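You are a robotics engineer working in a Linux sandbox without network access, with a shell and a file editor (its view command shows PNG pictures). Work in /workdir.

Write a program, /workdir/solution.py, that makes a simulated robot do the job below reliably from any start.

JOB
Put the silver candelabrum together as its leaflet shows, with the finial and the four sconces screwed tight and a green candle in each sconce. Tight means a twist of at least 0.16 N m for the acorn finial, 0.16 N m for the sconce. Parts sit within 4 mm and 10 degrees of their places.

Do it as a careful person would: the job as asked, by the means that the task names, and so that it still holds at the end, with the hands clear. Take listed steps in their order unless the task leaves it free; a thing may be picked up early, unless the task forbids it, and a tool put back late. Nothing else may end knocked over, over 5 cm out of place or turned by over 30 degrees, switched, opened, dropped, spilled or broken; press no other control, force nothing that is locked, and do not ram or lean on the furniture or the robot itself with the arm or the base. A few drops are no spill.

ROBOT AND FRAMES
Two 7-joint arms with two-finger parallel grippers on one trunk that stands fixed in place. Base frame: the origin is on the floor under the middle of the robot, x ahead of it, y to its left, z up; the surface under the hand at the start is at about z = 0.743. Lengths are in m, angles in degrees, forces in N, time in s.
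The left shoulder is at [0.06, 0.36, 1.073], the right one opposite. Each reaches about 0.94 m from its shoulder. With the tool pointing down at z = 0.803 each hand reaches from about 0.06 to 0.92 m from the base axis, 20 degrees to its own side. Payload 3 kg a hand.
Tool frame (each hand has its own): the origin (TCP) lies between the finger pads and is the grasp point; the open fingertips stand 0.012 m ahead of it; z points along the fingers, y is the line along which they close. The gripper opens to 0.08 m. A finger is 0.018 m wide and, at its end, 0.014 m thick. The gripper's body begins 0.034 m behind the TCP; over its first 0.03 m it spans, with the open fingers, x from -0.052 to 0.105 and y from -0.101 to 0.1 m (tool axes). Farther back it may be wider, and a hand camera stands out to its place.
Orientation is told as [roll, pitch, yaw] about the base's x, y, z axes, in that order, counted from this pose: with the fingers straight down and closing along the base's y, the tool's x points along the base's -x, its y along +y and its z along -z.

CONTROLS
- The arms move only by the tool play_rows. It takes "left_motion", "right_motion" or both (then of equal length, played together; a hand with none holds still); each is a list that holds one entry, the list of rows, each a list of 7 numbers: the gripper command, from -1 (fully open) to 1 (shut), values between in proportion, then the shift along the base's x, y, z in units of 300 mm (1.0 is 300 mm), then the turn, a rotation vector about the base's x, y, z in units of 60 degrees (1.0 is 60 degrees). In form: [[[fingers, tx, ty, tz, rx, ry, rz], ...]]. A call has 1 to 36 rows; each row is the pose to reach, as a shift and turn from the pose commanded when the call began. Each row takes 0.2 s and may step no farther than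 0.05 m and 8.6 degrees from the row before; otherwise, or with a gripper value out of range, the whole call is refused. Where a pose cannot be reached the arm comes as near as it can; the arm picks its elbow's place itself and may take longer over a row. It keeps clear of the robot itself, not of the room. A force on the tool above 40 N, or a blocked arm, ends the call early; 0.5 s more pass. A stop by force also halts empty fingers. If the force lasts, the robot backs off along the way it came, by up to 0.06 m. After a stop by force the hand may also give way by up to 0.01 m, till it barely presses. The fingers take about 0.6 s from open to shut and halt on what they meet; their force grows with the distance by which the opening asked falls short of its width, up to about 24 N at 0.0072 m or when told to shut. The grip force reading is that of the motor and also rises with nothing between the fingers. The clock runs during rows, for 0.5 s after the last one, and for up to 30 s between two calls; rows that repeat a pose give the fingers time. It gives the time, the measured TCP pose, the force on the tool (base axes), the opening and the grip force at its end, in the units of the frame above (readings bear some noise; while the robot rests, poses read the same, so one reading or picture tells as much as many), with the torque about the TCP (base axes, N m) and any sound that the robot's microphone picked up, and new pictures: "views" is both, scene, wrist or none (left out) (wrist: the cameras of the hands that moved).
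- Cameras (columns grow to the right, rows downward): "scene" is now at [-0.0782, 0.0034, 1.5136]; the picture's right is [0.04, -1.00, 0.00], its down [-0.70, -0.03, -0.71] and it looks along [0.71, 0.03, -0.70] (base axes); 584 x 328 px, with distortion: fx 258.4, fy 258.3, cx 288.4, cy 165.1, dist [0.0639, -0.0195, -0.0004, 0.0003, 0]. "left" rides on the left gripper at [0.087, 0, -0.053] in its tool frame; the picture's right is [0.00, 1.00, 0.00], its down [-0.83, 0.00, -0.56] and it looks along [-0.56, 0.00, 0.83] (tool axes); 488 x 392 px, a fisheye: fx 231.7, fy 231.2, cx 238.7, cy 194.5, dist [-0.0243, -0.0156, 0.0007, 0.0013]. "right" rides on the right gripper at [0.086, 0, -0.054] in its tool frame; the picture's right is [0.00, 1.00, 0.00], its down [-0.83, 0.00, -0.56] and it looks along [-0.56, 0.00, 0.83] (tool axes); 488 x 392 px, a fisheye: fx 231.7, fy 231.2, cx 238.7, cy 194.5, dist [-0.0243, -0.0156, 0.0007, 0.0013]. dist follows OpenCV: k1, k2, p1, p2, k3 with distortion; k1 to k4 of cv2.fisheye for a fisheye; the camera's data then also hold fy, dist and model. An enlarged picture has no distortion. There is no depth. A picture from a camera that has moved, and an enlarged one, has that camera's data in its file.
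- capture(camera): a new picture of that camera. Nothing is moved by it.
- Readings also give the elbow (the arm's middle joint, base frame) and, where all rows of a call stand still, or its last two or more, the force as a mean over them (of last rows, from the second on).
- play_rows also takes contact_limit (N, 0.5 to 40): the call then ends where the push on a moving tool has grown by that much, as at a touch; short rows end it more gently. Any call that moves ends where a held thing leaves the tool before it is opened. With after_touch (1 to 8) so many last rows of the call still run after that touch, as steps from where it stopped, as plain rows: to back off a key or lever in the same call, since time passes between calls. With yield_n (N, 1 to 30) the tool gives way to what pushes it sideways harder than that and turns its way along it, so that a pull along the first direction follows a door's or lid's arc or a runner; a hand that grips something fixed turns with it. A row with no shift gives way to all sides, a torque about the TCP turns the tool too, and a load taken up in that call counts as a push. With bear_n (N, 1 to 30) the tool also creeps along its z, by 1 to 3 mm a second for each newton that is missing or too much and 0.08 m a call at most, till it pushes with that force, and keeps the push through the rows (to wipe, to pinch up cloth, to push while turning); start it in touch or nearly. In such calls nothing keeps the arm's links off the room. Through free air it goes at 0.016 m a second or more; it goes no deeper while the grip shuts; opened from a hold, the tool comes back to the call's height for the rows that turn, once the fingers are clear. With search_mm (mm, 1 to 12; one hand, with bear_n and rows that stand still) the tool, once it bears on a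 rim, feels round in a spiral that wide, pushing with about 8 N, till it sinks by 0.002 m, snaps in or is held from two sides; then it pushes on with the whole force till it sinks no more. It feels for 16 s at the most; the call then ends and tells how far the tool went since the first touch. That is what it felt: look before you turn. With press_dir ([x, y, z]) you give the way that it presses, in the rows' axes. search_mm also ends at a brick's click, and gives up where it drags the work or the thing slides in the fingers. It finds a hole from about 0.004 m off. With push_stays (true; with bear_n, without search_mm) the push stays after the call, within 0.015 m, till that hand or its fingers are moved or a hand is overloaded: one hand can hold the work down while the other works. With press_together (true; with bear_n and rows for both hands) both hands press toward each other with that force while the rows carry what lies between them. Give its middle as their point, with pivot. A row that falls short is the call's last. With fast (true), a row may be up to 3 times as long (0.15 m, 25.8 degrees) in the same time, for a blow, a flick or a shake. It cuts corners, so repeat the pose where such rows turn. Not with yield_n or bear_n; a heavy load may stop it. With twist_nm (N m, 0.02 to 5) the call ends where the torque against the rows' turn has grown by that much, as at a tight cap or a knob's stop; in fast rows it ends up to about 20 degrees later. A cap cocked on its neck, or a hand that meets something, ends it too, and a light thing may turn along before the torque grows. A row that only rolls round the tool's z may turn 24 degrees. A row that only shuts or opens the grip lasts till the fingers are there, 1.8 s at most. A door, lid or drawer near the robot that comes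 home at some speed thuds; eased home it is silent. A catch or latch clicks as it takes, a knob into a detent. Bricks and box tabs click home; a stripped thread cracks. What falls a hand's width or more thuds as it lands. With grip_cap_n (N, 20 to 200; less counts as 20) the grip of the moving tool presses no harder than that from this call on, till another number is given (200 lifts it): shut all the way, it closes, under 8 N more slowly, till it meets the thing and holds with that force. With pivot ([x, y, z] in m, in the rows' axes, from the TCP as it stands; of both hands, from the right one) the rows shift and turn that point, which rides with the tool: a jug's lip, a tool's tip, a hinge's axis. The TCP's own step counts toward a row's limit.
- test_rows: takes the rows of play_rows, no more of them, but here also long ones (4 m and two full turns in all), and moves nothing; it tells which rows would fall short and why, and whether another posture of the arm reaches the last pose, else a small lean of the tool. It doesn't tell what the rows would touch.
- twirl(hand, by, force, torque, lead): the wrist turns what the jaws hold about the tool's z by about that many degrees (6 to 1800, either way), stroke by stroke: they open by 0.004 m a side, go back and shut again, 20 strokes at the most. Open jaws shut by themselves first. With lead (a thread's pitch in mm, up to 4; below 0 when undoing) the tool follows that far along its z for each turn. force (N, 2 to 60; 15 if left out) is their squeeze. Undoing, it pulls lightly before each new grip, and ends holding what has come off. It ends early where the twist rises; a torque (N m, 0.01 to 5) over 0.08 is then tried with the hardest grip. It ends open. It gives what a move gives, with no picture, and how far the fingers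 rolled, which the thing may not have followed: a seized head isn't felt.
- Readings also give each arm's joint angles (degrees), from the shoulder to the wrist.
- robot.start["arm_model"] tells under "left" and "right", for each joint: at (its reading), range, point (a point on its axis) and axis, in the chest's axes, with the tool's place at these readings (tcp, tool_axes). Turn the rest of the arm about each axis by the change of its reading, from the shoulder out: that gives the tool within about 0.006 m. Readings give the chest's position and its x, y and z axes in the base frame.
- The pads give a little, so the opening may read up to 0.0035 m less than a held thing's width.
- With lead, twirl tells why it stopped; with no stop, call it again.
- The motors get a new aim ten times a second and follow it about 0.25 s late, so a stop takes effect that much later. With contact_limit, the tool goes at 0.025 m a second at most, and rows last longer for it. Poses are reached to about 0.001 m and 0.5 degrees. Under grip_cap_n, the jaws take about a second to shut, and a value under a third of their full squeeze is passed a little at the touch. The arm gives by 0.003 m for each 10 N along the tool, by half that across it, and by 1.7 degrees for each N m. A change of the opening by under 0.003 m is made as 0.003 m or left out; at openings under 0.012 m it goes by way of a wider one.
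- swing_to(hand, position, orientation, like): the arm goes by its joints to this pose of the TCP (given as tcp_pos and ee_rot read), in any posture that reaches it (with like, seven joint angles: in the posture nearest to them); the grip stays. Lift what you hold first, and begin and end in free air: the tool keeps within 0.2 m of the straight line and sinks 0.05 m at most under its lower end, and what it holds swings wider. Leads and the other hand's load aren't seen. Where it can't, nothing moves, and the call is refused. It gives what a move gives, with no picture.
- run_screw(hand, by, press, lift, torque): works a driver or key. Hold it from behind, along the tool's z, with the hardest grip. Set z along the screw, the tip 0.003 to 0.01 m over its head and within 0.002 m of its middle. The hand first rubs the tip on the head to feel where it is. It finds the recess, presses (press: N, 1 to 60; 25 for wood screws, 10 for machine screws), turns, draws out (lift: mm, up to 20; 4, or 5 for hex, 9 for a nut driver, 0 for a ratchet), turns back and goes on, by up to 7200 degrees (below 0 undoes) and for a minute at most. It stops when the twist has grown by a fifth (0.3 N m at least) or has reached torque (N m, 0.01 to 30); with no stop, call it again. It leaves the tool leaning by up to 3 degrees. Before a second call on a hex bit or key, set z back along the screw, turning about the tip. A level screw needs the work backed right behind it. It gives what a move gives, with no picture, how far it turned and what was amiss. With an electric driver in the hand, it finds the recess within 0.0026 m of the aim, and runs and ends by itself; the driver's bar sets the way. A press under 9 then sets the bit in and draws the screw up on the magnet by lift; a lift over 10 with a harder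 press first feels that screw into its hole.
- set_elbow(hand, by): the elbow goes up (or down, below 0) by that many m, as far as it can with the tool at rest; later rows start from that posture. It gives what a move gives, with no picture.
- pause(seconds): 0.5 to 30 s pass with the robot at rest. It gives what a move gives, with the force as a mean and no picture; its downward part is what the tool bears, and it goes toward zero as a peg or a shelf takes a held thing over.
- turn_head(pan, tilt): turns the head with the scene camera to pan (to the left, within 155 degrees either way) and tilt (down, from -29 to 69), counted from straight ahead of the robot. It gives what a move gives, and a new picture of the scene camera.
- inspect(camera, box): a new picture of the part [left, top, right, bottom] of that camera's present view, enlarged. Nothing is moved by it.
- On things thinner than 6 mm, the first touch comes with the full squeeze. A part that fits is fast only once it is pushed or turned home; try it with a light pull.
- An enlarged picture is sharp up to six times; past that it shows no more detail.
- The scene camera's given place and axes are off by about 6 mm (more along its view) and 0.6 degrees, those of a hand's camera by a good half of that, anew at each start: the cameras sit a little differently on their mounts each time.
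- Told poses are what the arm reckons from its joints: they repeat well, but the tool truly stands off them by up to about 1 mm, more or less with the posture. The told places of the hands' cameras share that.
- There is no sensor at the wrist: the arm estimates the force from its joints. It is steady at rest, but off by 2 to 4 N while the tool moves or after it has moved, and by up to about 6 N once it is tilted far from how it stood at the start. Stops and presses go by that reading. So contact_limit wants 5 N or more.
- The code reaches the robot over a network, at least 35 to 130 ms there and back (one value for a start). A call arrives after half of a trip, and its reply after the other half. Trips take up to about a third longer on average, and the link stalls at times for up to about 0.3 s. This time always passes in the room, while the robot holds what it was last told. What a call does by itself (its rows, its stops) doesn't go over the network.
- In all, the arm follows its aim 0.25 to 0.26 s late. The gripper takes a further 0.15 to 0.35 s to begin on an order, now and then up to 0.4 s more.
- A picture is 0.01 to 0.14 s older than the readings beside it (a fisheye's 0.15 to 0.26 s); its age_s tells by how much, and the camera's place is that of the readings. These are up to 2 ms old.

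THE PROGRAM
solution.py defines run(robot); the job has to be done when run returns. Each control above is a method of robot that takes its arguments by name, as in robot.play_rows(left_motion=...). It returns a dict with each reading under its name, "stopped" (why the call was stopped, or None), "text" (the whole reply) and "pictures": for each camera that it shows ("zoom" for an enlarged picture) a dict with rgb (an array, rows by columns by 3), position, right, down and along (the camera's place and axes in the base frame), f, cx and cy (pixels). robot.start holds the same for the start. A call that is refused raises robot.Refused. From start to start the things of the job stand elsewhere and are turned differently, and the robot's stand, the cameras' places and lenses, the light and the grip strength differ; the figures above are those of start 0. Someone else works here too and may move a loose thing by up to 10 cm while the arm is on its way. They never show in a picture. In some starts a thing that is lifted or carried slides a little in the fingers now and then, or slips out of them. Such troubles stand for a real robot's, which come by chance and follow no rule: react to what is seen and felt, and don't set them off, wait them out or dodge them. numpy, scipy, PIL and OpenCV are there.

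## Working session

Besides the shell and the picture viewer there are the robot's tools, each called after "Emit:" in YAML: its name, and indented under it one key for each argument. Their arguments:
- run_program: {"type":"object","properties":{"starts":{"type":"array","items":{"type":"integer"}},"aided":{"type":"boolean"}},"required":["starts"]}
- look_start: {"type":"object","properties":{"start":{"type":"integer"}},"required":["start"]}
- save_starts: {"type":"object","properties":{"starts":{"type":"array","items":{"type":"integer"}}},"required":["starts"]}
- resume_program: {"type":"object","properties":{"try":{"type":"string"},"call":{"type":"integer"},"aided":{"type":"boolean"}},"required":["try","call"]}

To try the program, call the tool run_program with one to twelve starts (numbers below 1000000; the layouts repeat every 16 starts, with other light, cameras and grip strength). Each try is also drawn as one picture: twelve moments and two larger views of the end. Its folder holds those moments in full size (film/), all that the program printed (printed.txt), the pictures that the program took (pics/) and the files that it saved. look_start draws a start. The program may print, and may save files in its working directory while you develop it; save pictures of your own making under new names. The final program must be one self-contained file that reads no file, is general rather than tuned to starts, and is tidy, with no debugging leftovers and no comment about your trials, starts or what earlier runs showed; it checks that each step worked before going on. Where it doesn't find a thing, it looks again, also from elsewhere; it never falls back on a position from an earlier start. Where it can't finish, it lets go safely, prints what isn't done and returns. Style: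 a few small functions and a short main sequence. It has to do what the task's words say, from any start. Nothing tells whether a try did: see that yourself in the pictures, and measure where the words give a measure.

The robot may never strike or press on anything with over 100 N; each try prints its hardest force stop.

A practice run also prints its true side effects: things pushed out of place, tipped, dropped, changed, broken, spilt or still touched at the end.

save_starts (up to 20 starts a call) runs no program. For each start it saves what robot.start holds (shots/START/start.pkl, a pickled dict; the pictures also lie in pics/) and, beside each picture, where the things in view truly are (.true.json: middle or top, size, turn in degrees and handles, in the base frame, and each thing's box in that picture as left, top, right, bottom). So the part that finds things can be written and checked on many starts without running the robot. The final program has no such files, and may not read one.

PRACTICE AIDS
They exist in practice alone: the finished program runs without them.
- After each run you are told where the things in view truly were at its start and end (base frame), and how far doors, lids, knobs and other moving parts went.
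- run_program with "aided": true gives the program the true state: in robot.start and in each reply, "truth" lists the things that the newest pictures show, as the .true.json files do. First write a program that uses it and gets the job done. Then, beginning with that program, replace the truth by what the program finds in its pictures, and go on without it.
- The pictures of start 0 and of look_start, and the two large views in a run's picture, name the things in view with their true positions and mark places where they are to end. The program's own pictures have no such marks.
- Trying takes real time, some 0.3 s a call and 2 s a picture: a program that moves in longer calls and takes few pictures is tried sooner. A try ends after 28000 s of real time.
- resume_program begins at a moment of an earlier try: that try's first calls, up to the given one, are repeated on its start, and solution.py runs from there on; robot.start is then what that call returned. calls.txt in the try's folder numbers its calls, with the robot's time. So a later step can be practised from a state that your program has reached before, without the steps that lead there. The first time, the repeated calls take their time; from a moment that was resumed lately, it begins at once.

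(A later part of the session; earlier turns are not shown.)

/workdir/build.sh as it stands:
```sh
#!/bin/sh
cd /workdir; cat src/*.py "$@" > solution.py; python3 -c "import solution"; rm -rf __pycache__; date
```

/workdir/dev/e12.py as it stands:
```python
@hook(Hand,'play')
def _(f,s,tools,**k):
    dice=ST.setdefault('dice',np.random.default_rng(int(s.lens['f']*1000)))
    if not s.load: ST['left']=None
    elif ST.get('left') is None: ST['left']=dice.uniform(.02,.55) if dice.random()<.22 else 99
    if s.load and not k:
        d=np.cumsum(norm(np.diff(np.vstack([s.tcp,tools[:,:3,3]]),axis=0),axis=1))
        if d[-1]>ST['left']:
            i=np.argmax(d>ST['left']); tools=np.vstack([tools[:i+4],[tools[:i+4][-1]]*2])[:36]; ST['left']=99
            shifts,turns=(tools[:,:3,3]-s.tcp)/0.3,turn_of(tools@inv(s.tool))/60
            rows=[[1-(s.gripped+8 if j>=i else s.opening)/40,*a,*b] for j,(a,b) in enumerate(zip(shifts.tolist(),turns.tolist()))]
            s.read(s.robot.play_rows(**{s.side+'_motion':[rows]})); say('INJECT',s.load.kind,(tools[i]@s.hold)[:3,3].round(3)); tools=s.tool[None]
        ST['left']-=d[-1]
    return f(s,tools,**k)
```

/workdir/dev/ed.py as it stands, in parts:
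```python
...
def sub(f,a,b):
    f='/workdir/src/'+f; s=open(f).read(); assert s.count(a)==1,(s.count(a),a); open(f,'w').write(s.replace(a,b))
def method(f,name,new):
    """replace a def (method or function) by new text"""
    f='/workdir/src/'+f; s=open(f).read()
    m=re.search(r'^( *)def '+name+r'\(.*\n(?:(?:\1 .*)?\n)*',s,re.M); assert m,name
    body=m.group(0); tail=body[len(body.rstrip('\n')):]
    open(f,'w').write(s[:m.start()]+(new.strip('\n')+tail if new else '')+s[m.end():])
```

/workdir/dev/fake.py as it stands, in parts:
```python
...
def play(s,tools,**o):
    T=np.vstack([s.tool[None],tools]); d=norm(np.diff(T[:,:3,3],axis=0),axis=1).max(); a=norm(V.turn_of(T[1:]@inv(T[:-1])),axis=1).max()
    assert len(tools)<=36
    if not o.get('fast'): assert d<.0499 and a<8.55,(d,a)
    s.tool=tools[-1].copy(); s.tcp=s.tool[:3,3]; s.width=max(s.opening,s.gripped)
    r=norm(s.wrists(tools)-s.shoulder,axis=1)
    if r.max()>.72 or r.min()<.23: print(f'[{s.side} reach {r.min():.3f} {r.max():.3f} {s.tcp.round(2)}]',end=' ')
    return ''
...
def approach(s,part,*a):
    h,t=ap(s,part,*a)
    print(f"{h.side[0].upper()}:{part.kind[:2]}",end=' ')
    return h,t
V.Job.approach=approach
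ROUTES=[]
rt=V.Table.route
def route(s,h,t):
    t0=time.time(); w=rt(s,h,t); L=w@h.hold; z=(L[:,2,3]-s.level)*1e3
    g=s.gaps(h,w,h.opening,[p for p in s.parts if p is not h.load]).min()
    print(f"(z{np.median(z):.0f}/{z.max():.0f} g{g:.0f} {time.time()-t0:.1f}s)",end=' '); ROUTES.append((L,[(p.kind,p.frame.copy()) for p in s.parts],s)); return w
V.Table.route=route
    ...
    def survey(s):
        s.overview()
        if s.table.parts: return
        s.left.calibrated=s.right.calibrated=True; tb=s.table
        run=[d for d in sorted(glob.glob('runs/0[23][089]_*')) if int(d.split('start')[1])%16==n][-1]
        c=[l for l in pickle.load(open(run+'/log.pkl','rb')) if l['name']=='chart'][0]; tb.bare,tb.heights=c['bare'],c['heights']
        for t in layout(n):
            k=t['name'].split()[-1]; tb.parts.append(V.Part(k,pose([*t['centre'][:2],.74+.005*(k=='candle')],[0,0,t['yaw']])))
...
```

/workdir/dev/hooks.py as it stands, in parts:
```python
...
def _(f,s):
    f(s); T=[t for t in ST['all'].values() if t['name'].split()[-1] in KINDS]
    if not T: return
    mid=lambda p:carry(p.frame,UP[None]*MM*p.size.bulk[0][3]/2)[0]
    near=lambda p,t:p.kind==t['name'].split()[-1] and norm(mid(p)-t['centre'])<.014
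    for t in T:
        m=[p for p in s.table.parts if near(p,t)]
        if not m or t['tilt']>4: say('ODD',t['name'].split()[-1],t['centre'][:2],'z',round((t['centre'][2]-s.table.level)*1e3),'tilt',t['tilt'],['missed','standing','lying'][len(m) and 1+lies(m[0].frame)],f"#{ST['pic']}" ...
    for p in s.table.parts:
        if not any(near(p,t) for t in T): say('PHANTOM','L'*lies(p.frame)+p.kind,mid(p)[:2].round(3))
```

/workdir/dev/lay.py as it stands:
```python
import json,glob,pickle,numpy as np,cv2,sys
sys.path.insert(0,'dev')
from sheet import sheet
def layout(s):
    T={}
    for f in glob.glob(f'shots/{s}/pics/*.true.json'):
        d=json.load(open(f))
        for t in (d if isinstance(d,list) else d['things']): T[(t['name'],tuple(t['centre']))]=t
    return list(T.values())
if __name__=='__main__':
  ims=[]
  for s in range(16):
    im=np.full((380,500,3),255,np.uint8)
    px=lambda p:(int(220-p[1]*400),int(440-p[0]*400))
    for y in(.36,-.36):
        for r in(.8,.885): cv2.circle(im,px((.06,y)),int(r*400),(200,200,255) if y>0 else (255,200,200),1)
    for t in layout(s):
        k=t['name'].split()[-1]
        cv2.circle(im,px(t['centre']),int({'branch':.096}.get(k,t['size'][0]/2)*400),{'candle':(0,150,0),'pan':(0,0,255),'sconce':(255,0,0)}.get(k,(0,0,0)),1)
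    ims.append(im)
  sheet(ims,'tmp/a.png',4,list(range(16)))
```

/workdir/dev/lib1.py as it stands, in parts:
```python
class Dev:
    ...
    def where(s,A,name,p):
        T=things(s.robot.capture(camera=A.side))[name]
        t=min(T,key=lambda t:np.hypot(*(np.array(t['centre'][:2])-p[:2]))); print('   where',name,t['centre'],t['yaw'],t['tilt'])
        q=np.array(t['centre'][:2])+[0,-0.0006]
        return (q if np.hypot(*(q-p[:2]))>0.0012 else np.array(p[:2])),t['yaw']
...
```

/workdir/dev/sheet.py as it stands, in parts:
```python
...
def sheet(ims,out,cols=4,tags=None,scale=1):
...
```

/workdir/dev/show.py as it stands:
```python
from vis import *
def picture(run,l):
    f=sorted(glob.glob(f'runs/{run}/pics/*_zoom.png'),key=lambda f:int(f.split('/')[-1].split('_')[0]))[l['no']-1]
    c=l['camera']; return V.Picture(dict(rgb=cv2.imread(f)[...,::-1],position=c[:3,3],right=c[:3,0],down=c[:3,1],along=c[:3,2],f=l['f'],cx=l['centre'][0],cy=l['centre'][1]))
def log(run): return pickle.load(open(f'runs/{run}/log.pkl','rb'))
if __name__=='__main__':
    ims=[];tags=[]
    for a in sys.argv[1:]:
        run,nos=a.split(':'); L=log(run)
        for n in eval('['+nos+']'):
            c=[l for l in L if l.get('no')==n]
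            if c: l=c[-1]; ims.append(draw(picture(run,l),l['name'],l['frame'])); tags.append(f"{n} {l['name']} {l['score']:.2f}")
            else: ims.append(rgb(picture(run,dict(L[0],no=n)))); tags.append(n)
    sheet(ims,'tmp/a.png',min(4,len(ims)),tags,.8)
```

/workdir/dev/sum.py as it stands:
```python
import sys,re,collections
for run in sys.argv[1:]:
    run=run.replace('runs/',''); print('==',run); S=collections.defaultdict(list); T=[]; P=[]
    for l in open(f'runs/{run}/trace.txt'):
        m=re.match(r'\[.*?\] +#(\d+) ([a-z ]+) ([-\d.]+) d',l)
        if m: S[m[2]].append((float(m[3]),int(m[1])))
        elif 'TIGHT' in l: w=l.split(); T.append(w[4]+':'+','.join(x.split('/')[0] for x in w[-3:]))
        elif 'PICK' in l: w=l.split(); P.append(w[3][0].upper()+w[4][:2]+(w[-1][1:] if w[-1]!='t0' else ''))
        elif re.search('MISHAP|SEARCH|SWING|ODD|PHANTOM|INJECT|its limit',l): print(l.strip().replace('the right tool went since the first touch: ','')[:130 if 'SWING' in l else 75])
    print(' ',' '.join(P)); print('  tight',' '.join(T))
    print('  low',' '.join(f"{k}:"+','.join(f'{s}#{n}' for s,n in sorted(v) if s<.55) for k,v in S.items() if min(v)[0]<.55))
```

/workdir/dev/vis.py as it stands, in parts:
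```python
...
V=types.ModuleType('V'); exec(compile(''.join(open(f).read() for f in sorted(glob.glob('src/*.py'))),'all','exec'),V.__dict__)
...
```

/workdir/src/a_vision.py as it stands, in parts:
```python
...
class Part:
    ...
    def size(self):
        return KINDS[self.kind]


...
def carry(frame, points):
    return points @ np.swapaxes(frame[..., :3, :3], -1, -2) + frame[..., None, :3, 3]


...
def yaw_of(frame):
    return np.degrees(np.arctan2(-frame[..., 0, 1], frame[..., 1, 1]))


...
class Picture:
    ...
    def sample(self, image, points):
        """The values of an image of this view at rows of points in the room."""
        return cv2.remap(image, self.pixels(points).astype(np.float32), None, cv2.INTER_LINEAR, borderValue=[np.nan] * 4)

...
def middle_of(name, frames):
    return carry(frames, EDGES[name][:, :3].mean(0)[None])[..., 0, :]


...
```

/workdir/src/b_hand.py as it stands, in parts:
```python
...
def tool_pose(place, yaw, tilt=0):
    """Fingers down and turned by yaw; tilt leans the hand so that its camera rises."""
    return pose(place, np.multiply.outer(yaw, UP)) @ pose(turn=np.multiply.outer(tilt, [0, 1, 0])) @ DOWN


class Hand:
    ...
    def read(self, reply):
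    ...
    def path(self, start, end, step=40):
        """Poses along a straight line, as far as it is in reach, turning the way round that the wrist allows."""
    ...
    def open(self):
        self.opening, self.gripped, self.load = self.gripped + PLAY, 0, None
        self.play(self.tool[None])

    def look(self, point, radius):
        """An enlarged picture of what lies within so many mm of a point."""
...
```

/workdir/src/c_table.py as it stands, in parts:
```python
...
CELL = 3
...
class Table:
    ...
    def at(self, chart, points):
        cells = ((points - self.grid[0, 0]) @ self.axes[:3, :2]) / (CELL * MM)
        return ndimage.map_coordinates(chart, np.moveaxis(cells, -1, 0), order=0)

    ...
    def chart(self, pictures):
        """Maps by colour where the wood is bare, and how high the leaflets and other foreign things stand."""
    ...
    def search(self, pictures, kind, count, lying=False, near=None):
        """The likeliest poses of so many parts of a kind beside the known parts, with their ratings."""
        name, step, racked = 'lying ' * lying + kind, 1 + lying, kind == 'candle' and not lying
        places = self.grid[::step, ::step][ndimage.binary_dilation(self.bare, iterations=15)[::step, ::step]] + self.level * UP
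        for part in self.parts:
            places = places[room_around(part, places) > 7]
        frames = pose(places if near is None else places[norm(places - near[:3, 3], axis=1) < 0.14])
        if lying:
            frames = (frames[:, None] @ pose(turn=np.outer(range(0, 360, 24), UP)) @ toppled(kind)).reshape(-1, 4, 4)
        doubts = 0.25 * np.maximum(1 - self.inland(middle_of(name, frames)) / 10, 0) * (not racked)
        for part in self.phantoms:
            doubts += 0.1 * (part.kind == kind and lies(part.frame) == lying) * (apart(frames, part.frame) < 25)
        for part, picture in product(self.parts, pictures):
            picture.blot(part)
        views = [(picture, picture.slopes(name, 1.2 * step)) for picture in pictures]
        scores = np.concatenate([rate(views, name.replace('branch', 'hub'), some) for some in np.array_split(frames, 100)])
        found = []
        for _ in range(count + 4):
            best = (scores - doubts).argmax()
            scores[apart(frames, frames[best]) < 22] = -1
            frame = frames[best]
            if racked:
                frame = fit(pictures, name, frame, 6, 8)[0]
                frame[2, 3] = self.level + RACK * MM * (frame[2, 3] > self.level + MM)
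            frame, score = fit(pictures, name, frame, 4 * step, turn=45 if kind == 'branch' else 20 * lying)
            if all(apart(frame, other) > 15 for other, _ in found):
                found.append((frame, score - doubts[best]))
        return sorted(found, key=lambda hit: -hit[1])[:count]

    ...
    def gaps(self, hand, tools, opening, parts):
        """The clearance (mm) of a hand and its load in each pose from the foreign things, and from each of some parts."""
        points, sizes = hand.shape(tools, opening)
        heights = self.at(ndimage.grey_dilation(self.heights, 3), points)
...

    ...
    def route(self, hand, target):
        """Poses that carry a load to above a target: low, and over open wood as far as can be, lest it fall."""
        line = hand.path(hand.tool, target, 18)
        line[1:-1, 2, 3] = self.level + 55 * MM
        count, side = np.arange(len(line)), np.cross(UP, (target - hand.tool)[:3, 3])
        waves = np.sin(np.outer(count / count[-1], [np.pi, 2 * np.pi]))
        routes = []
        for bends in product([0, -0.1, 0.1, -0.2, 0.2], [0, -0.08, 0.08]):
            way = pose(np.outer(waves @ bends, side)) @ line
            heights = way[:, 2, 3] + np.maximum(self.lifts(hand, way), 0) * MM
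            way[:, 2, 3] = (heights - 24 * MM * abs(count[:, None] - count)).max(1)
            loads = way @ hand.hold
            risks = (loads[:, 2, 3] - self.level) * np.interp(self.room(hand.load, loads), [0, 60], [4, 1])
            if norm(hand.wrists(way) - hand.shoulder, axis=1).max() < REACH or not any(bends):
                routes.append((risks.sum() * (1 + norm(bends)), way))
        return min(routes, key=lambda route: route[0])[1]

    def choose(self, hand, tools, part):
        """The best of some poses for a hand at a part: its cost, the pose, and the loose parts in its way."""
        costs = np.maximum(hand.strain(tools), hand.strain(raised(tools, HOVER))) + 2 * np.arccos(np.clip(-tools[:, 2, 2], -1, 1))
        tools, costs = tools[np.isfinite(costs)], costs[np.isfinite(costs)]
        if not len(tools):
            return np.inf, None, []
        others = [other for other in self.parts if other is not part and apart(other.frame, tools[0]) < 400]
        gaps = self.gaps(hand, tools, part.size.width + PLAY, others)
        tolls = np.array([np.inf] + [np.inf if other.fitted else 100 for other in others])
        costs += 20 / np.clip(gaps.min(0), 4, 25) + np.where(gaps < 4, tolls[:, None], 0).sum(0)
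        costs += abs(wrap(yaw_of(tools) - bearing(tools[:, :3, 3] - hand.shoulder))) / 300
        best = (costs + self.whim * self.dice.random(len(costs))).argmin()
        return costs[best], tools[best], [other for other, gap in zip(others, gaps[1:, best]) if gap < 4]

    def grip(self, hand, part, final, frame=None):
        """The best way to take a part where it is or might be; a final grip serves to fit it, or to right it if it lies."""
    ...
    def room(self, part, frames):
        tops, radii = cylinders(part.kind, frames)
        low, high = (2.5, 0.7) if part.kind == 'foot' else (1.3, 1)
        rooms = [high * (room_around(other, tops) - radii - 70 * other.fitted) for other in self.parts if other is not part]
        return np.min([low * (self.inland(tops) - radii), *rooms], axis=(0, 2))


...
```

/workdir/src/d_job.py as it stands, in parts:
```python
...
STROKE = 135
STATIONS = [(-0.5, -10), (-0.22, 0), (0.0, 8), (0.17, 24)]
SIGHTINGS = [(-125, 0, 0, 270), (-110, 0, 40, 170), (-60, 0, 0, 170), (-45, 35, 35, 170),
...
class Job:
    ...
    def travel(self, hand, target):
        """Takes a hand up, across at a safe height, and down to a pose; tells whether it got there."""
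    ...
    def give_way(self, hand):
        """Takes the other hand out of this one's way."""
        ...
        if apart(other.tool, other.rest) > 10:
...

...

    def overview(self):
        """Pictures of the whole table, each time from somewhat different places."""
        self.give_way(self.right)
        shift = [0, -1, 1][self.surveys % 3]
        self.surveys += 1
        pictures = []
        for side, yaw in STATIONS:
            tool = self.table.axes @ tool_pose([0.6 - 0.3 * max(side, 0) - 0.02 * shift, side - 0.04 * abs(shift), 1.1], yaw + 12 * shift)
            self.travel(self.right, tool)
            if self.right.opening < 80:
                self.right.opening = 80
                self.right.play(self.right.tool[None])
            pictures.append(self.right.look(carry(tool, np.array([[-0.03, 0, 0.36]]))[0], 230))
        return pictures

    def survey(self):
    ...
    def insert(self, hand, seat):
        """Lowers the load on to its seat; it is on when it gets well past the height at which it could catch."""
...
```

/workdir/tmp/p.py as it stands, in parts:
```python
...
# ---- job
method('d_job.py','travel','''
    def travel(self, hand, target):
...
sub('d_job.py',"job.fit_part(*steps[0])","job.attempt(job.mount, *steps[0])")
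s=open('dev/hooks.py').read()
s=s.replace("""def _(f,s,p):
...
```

```bash
cd /workdir && python3 - <<'E'
s=open('dev/fake.py').read()
s=s.replace("ROUTES=[]\n","""ROUTES=[]
def approach2(s,part,*a):
    try: return approach(s,part,*a)
    except V.Mishap: print('NOGRIP',part.kind,part.frame[:3,3].round(3),a[1:],[(s.table.grip(h,part,a[1])[0],[(p.kind,p.frame[:2,3].round(3)) for p in s.table.grip(h,part,a[1])[2]]) for h in a[0]]); raise
V.Job.approach=approach2
""")
open('dev/fake.py','w').write(s)
E
python3 dev/fake.py '[12,6,3]'; grep -h PICK runs/029_start19/trace.txt | head -8; grep SURVEY runs/029_start19/trace.txt | head -1
```

```text
== 12
R:fo (z44/68 g29 0.2s) R:st (z68/171 g26 0.2s) L:br (z44/68 g30 0.1s) R:br (z144/171 g28 0.2s) L:fi (z42/42 g68 0.1s) R:fi (z116/177 g30 0.2s) R:pa (z203/204 g29 0.2s) R:pa (z178/204 g30 0.2s) R:pa (z39/39 g30 0.1s) R:pa (z141/204 g28 0.2s) R:pa (z52/111 g30 0.1s) R:pa (z146/204 g29 0.2s) R:sc (z204/204 g30 0.2s) R:sc (z188/209 g30 0.2s) R:sc (z141/209 g30 0.2s) NOGRIP sconce [ 0.701 -0.165  0.74 ] (False, True) [(np.float64(inf), [('candle', array([ 0.668, -0.223])), ('candle', array([ 0.727, -0.229])), ('candle', array([ 0.787, -0.234]))]), (np.float64(inf), [])]
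Setback: there is no way to grip the sconce
R:ca (z209/209 g30 0.2s) R:ca (z209/290 g40 0.2s) R:ca (z177/290 g39 0.1s) R:ca (z173/290 g58 0.2s) The candelabrum is complete.
7

== 6
R:fo (z57/141 g29 0.2s) R:st (z82/171 g26 0.3s) R:br (z82/171 g30 0.2s) R:fi (z82/177 g30 0.3s) R:pa (z117/204 g25 0.3s) R:pa (z165/204 g26 0.2s) [right reach 0.199 0.278 [ 0.19 -0.68  0.91]] R:pa (z164/204 g29 0.2s) R:pa (z177/204 g29 0.2s) R:sc (z179/204 g28 0.2s) R:sc (z30/65 g33 0.1s) R:sc (z114/209 g29 0.3s) [right reach 0.205 0.274 [ 0.2  -0.64  0.88]] NOGRIP sconce [ 0.365 -0.603  0.74 ] (False, True) [(inf, []), (np.float64(inf), [])]
Setback: there is no way to grip the sconce
NOGRIP sconce [ 0.365 -0.603  0.74 ] (False, True) [(inf, []), (np.float64(inf), [])]
Setback: there is no way to grip the sconce
R:ca (z209/209 g30 0.2s) R:ca (z204/290 g30 0.2s) R:ca (z177/290 g40 0.2s) R:ca (z209/290 g51 0.2s) The candelabrum is complete.
7

== 3
R:fo (z30/82 g30 0.3s) L:st (z30/35 g55 0.1s) R:st (z68/171 g26 0.3s) NOGRIP branch [0.846 0.205 0.74 ] (False, True) [(np.float64(inf), []), (inf, [])]
Setback: there is no way to grip the branch
NOGRIP finial [0.678 0.274 0.74 ] (False, True) [(np.float64(inf), []), (np.float64(inf), [])]
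Setback: there is no way to grip the finial
R:pa (z141/204 g26 0.3s) R:pa (z129/204 g27 0.2s) R:pa (z141/204 g29 0.2s) R:pa (z39/39 g31 0.1s) R:pa (z129/204 g29 0.3s) R:sc (z177/204 g30 0.3s) R:sc (z169/209 g26 0.2s) R:sc (z141/209 g29 0.2s) R:sc (z30/81 g25 0.1s) R:sc (z113/209 g25 0.2s) R:ca (z92/209 g28 0.3s) R:ca (z209/290 g27 0.2s) R:ca (z97/290 g27 0.2s) R:ca (z82/290 g58 0.2s) The candelabrum is complete.
6
[28 69s] PICK right foot [0.765 0.022 0.853] y174 t10
[50 117s] PICK left stem [0.662 0.17  0.784] y3 t0
[77 170s] PICK left finial [0.679 0.274 0.754] y-60 t0
[97 232s] PICK right sconce [ 0.557 -0.117  0.768] y-4 t0
[120 295s] PICK right candle [ 0.816 -0.264  0.821] y15 t0
[165 434s] PICK left stem [0.675 0.201 0.76 ] y4 t0
[205 514s] PICK right candle [0.792 0.015 0.757] y1 t26
[26 36s] SURVEY 0.7403 [0.738] 16 fo[0.765 0.023] pa[ 0.705 -0.1  ] pa[ 0.785 -0.097] pa[ 0.633 -0.084] pa[ 0.878 -0.082] sc[ 0.66  -0.158] sc[ 0.773 -0.178] sc[ 0.558 -0.115] sc[ 0.875 -0.182] br[0.847 0.206] st[0.662 0.17 ] ca[ 0.817 -0.263] ca[ 0.699 -0.247] ca[ 0.639 -0.24 ] ca[ 0.756 -0.255] fi[0.679 0.274]
```

View /workdir/tmp/a.png

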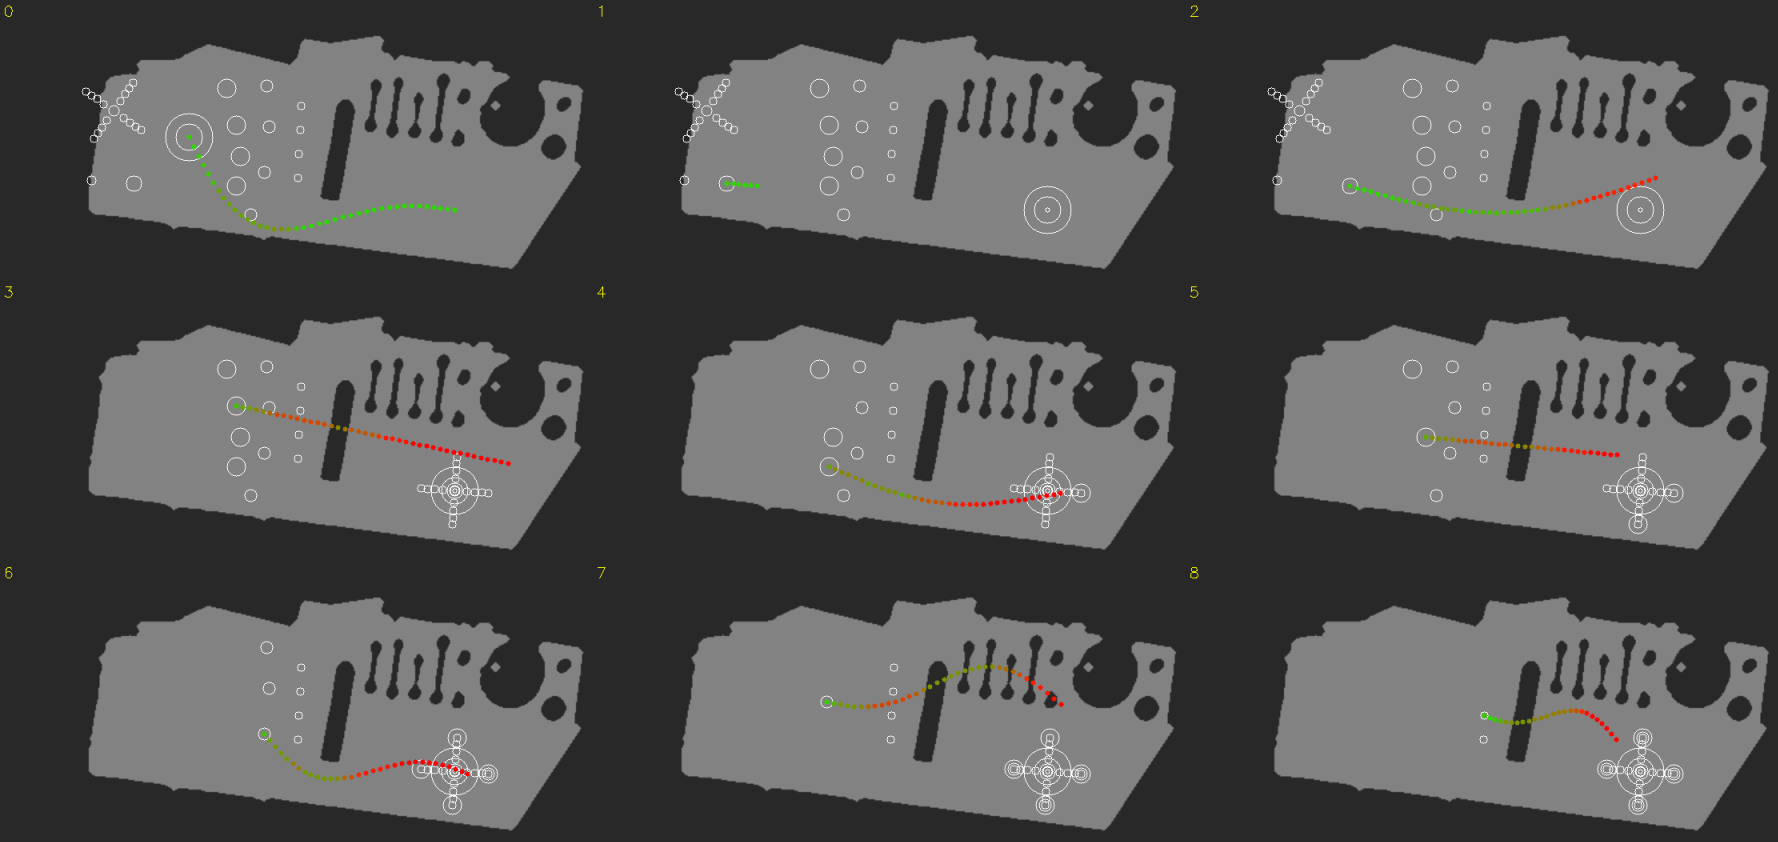

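```bash
cd /workdir && python3 dev/sum.py runs/030_start108 runs/030_start118 runs/028_start6 | cut -c1-250; ls runs/028_start6; diff <(sed -n '/def gaps/,/def spots/p' runs/030_start108/solution.py) <(sed -n '/def gaps/,/def spots/p' src/c_table.py) | grep -v '^>' 
```

```text
== 030_start108
[151 318s] MISHAP the finial has slipped
[203 450s] MISHAP injected
[222 488s] MISHAP the finial is not in its seat
[234 518s] MISHAP the finial is not in its seat
[246 548s] MISHAP the finial is not in its seat
[258 577s] MISHAP the finial is not in its seat
[270 607s] MISHAP the finial is not in its seat
[282 636s] MISHAP the finial is not in its seat
[294 665s] MISHAP the finial is not in its seat
  Rfo Rst Lbr Rbr Lfi Rfi Rfi
  tight 1232:-0.04,-0.03,-0.16 1232:170.5,-632.8,-132.4] 1232:149.5,-672.3,-133.5] 1232:130.8,-631.8,-133.9] 1232:170.,-632.6,-132.7] 1232:148.8,-672.9,-133.5] 1232:131.1,-631.3,-133.5] 1232:170.1,-633.,-132.8]
  low stem:0.47#20 finial:0.11#29,0.17#62,0.18#38,0.18#44,0.19#56,0.19#74,0.31#30,0.32#37,0.32#43,0.32#49,0.32#68,0.32#73,0.33#61,0.33#67,0.34#50,0.34#55
== 030_start118
[60 141s] MISHAP the stem has slipped
[82 201s] MISHAP no stem is found
[113 274s] MISHAP the stem is not seen where it is expected
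[136 335s] MISHAP no stem is found
[155 390s] MISHAP no stem is found
[177 448s] MISHAP no stem is found
[200 508s] MISHAP no stem is found
[220 565s] MISHAP no stem is found
  Rfo Rst
  tight 
  low foot:0.53#14 stem:0.05#35,0.05#41,0.06#21,0.06#27,0.06#53,0.06#59,0.07#47,0.09#40,0.09#58,0.1#29,0.1#34,0.11#20,0.12#26,0.14#46,0.17#52,0.29#28
== 028_start6
[91 210s] MISHAP the branch has slipped
[131 306s]   SEARCH ['[0.0001, -0.0005, 0.0]', 'stopped in row 8 (right han
[131 306s] MISHAP the branch does not go on
[174 406s] MISHAP the stem is not seen where it is expected
[219 529s]   SEARCH ['[0.0024, 0.0003, 0.0011]']
[219 529s] MISHAP the branch does not go on
[279 670s] MISHAP the finial has slipped
  Rfo Rst Rbr Rbr Rbr Rbr Rbr Rfi Rfi Rpa Rpa Rpa Rpa Rsc Rsc Rsc20 Rsc Rsc Rca8 Rca8 Rca8 Rca
  tight -34:0.16,0.28,0.49 -23:0.04,0.22,0.22 -23:0.10,0.21,0.28 -29:0.11,0.19,0.20 -28:0.12,0.34,0.39
  low foot:0.51#14 stem:0.16#35,0.38#34,0.54#17 branch:0.1#23,0.1#40,0.11#48,0.12#31,0.15#49,0.19#32,0.22#41,0.23#24 finial:0.15#58,0.27#59 hub:0.43#61 pan:0.49#75,0.5#77 sconce:0.48#87
calls.txt
film
film.png
joints.txt
log.pkl
pics
printed.txt
solution.py
trace.txt
3,13c3
<         finger = FINGER + [0, opening / 2, 0]
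<         points = carry(tools, np.vstack([PALM, finger, finger * [1, -1, 1]]) * MM)
<         wrists = hand.wrists(tools)
<         across = np.cross(tools[:, :3, 2], wrists - tools[:, :3, 3])
<         forearms = wrists + 0.12 * (hand.shoulder + 0.1 * UP - wrists)
<         joints = np.stack([wrists, wrists + 0.85 * across, forearms, tools[:, :3, 3] - 0.14 * tools[:, :3, 2]], 1)
<         sizes = np.r_[np.zeros(points.shape[1]), 60, 55, 55, 48]
<         points = np.hstack([points, joints - sizes[-4:, None] * MM * UP])
<         if hand.load:
<             bottoms, radii = cylinders(hand.load.kind, tools @ hand.hold, 0)
<             points, sizes = np.hstack([points, bottoms]), np.r_[sizes, radii]
---
16,20c6,34
<         for part in parts:
<             tops, radii = cylinders(part.kind, part.frame)
<             way = (points[:, :, None] - tops) / MM
<             gaps.append(np.maximum(np.hypot(way[..., 0], way[..., 1]) - radii - sizes[:, None], way[..., 2]).min((1, 2)))
<         return np.array(gaps)
---
```

```bash
cd /workdir && cat > dev/charts.py <<'E'
from show import *
ims=[];tags=[]
for a in sys.argv[1:]:
    run,I=a.split(':'); C=[l for l in log(run) if l['name']=='chart']
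    for i in eval('['+I+']'):
        c=C[i]; T=V.Table(V.yaw_of(c['axes'])); P=[picture(run,p) for p in c['pics']]
        T.level=c['level']; T.chart(P)
        S=np.array([p.sample(p.logs,T.grid+c['level']*V.UP) for p in P]); d=np.array([np.linalg.norm((T.grid-p.camera[:3,3])[...,:2],axis=-1) for p in P])+9*np.isnan(S[...,0])
        im=np.nan_to_num(np.exp(np.take_along_axis(S,d.argmin(0)[None,...,None],0)[0])-8).astype(np.uint8)
        im[T.bare^V.ndimage.binary_erosion(T.bare)]=(255,0,255); im[(T.heights>22)^V.ndimage.binary_erosion(T.heights>22)]=(0,255,255)
        ims.append(cv2.resize(im[::-1,::-1],None,fx=1.8,fy=1.8)); tags.append(f'{run} {i}')
sheet(ims,'tmp/a.png',2,tags,1)
E
python3 dev/charts.py 030_start108:0 030_start118:0 032_start3:0,2 032_start111:1,2
```

```text
(no output)
```

View /workdir/tmp/a.png

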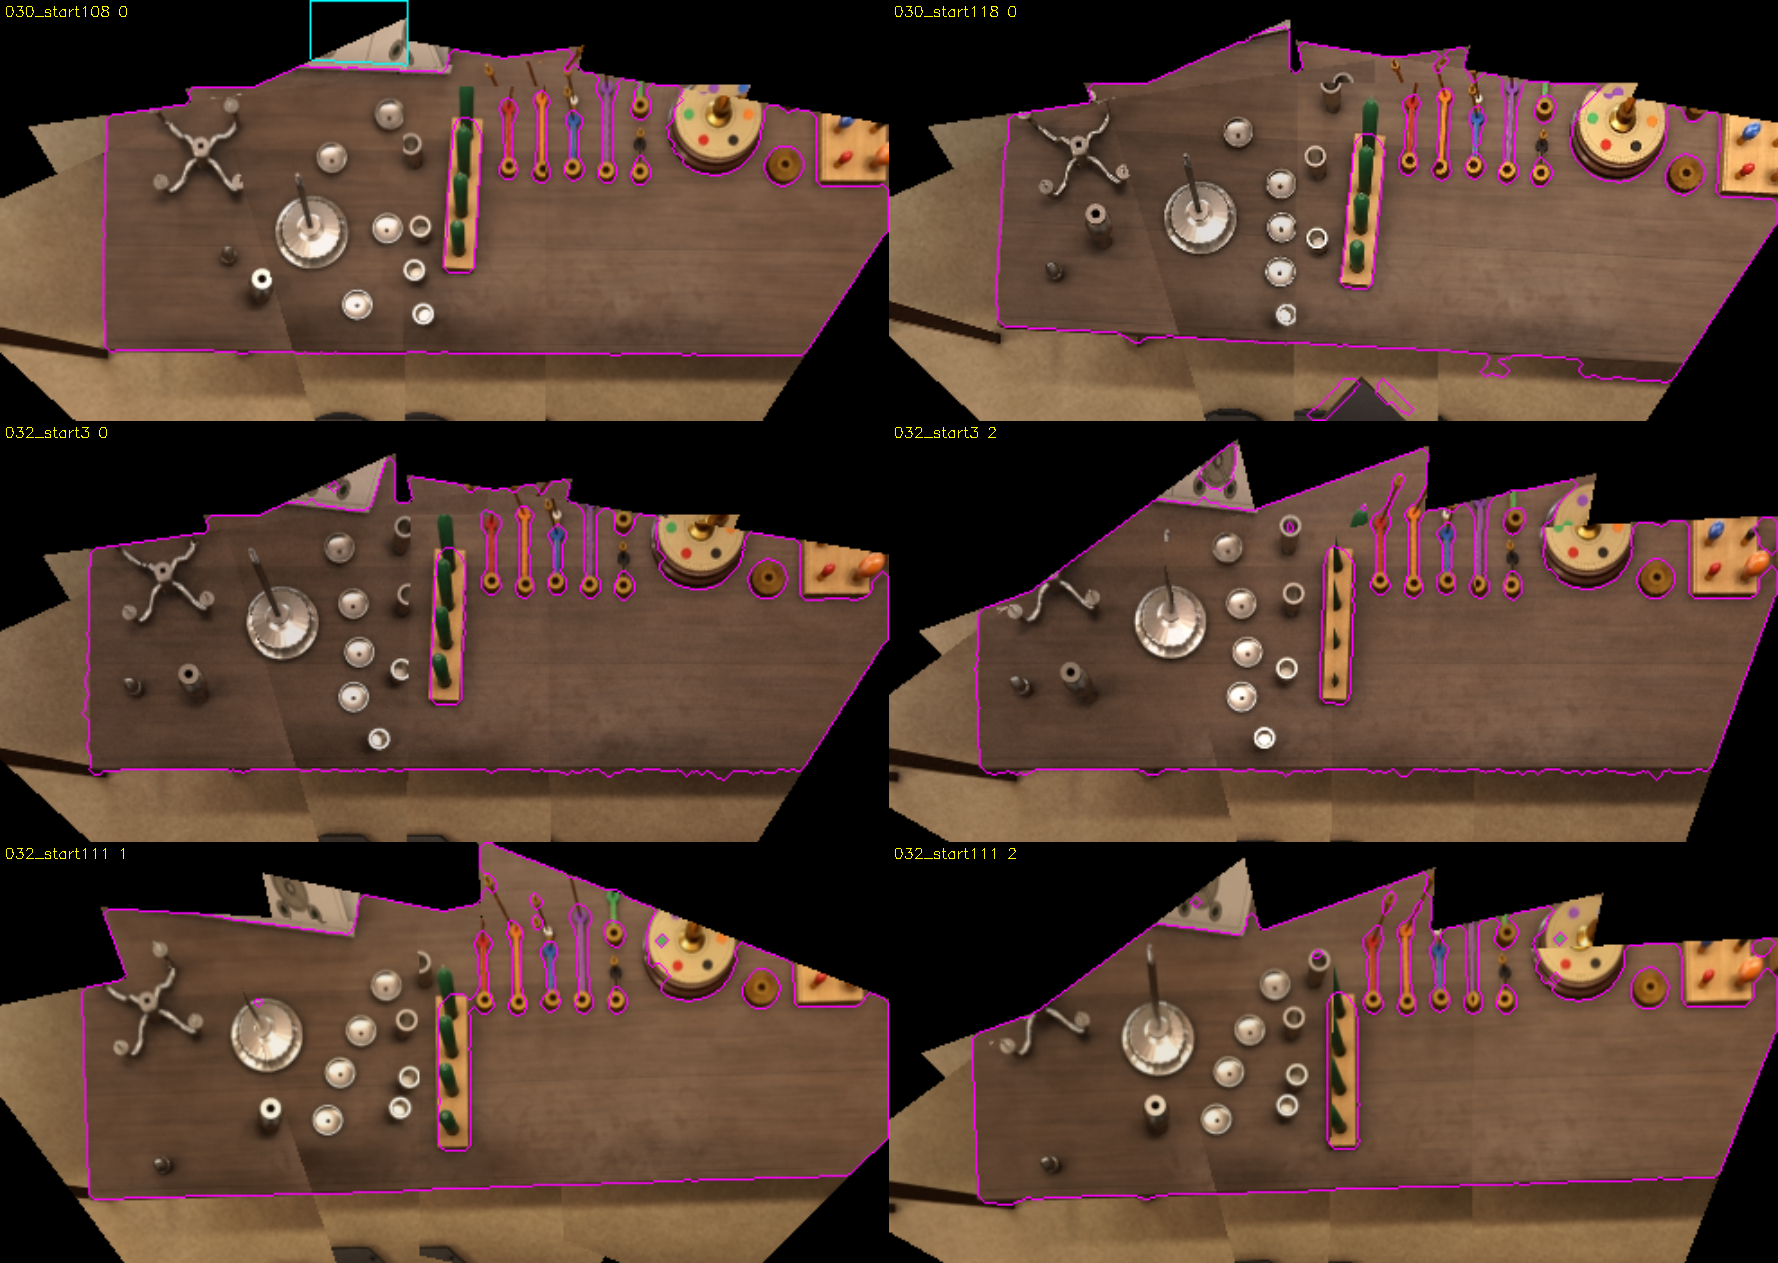

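```bash
cd /workdir && python3 - <<'E'
import sys; sys.path.insert(0,'dev')
from ed import *
method('c_table.py','inland','''
    def inland(self, points, area):
        """How far (mm) points lie inside an area of the chart."""
        return self.at(CELL * ndimage.distance_transform_edt(np.pad(area, 1))[1:-1, 1:-1], points)
''')
sub('c_table.py',"self.inland(middle_of(name, frames))","self.inland(middle_of(name, frames), self.bare)")
sub('c_table.py',"self.inland(tops)","self.inland(tops, self.bare)")
sub('c_table.py',"""            risks = (loads[:, 2, 3] - self.level) * np.interp(self.room(hand.load, loads), [0, 60], [4, 1])
""","""            crowded = np.interp(self.room(hand.load, loads), [0, 60], [4, 1])
            brink = np.interp(self.inland(loads[:, :3, 3], ndimage.binary_fill_holes(self.bare)), [0, 60, 130], [30, 5, 0])
            risks = (loads[:, 2, 3] - self.level) * (crowded + brink)
""")
sub('c_table.py',"""        tolls = np.array([np.inf] + [np.inf if other.fitted else 100 for other in others])
        costs += 20 / np.clip(gaps.min(0), 4, 25) + np.where(gaps < 4, tolls[:, None], 0).sum(0)
""","""        tolls = np.array([500] + [np.inf if other.fitted else 100 for other in others])
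        costs += 20 / np.clip(gaps.min(0), 4, 25) + np.where(gaps < 4, tolls[:, None], 0).sum(0)
        costs[gaps[0] < -20] = np.inf
""")
method('d_job.py','overview','''
    def overview(self):
        """Pictures of the whole table, each time from somewhat different places."""
        hand, shift, pictures = self.right, [0, -1, 1][self.surveys % 3], []
        self.surveys += 1
        self.give_way(hand)
        for x, y, yaw, tilt in STATIONS:
            place = [x - 0.02 * shift, y - 0.04 * abs(shift), 1.1]
            self.travel(hand, self.table.axes @ tool_pose(place, yaw + 8 * shift, tilt))
            if hand.opening < 80:
                hand.opening = 80
                hand.play(hand.tool[None])
            pictures.append(hand.look(carry(hand.tool, np.array([[-0.03, 0, 0.36]]))[0], 230))
        return pictures
''')
sub('d_job.py',"STATIONS = [(-0.5, -10), (-0.22, 0), (0.0, 8), (0.17, 24)]","STATIONS = [(0.62, -0.55, -5, 4), (0.64, -0.26, 0, 4), (0.64, -0.02, 5, 5), (0.57, 0.17, 16, 10)]")
s=open('dev/fake.py').read()
s=s.replace("tb.bare,tb.heights=c['bare'],c['heights']","tb=s.table=V.Table(V.yaw_of(c['axes'])); tb.bare,tb.heights=c['bare'],c['heights']").replace("0[23][089]_","03*_")
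open('dev/fake.py','w').write(s)
s=open('dev/hooks.py').read()
s=s.replace("p.size.bulk[0][3]/2","max(b[3] for b in p.size.bulk)/2")
open('dev/hooks.py','w').write(s)
E
python3 dev/fake.py '[12,6,15,3]'
```

```text
== 12
R:fo (z81/141 g30 0.3s) R:st (z117/171 g27 0.3s) L:br (z44/68 g26 0.2s) R:br (z141/171 g30 0.2s) L:fi (z42/42 g68 0.2s) R:fi (z141/177 g30 0.3s) R:pa (z191/204 g30 0.3s) R:pa (z177/204 g30 0.3s) R:pa (z39/39 g30 0.2s) R:pa (z141/204 g26 0.3s) R:pa (z42/111 g27 0.2s) R:pa (z177/204 g28 0.3s) R:sc (z204/204 g26 0.3s) R:sc (z183/209 g29 0.3s) R:sc (z141/209 g26 0.2s) R:sc (z209/209 g25 0.3s) R:ca (z209/209 g29 0.3s) R:ca (z209/290 g30 0.3s) R:ca (z161/290 g39 0.3s) R:ca (z179/290 g49 0.2s) The candelabrum is complete.
9

== 6
R:fo (z44/141 g30 0.3s) R:st (z92/171 g25 0.4s) R:br (z141/171 g27 0.3s) R:fi (z128/177 g30 0.4s) R:pa (z152/204 g26 0.4s) R:pa (z153/204 g28 0.3s) R:pa (z141/204 g26 0.3s) R:pa (z177/204 g28 0.3s) R:sc (z177/204 g25 0.3s) R:sc (z177/209 g27 0.3s) R:sc (z30/62 g31 0.2s) R:sc (z141/209 g30 0.3s) R:sc (z209/209 g27 0.3s) R:ca (z209/209 g29 0.3s) R:ca (z209/290 g30 0.3s) R:ca (z209/290 g40 0.3s) R:ca (z290/290 g30 0.3s) The candelabrum is complete.
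7

== 15
[right reach 0.716 0.722 [0.49 0.24 1.1 ]] R:fo (z68/141 g30 0.3s) R:st (z117/171 g26 0.3s) L:br (z30/35 g28 0.2s) R:br (z141/171 g27 0.2s) L:fi (z42/42 g65 0.2s) R:fi (z140/177 g27 0.3s) R:pa (z179/204 g29 0.3s) R:pa (z177/204 g29 0.3s) L:pa (z40/65 g28 0.2s) R:pa (z141/204 g26 0.3s) R:sc (z177/204 g28 0.3s) L:pa (z39/82 g27 0.3s) R:pa (z177/204 g26 0.3s) R:sc (z177/204 g52 0.2s) R:sc (z177/209 g30 0.2s) R:sc (z177/209 g30 0.2s) R:ca (z30/92 g36 0.2s) R:sc (z94/94 g26 0.2s) R:sc (z209/209 g27 0.2s) R:ca (z209/209 g28 0.3s) R:ca (z209/290 g30 0.3s) R:ca (z209/290 g40 0.2s) R:ca (z290/290 g57 0.2s) The candelabrum is complete.
10

== 3
R:fo (z68/141 g28 0.3s) L:st (z30/35 g55 0.2s) R:st (z96/171 g28 0.3s) L:br (z30/82 g45 0.2s) R:br (z141/171 g29 0.2s) L:fi (z42/42 g65 0.2s) R:fi (z139/177 g30 0.3s) R:pa (z178/204 g27 0.3s) R:pa (z177/204 g30 0.3s) R:pa (z141/204 g30 0.3s) R:pa (z39/39 g31 0.2s) R:pa (z177/204 g29 0.3s) R:sc (z177/204 g27 0.3s) R:sc (z177/209 g26 0.3s) R:sc (z141/209 g30 0.2s) R:sc (z89/89 g27 0.2s) R:sc (z204/209 g30 0.3s) R:ca (z209/209 g30 0.2s) R:ca (z209/290 g30 0.3s) R:ca (z209/290 g41 0.2s) R:ca (z290/290 g30 0.3s) The candelabrum is complete.
9
```

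View /workdir/tmp/a.png

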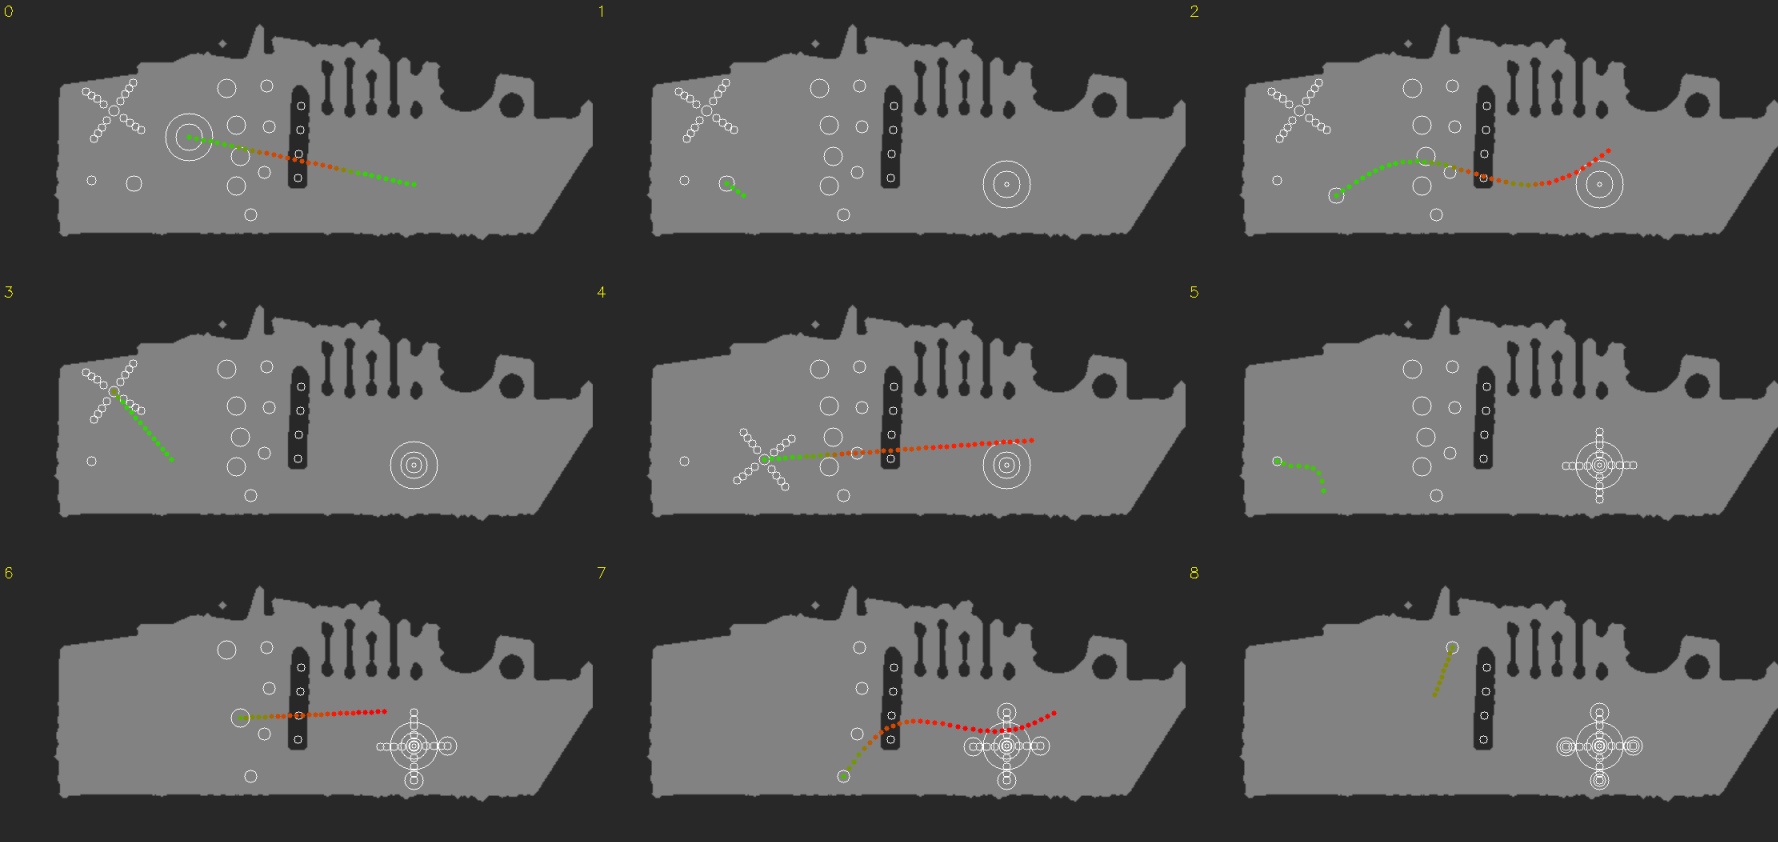

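```bash
cd /workdir && ./build.sh dev/hooks.py dev/e12.py
```

```text
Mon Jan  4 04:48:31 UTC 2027
```

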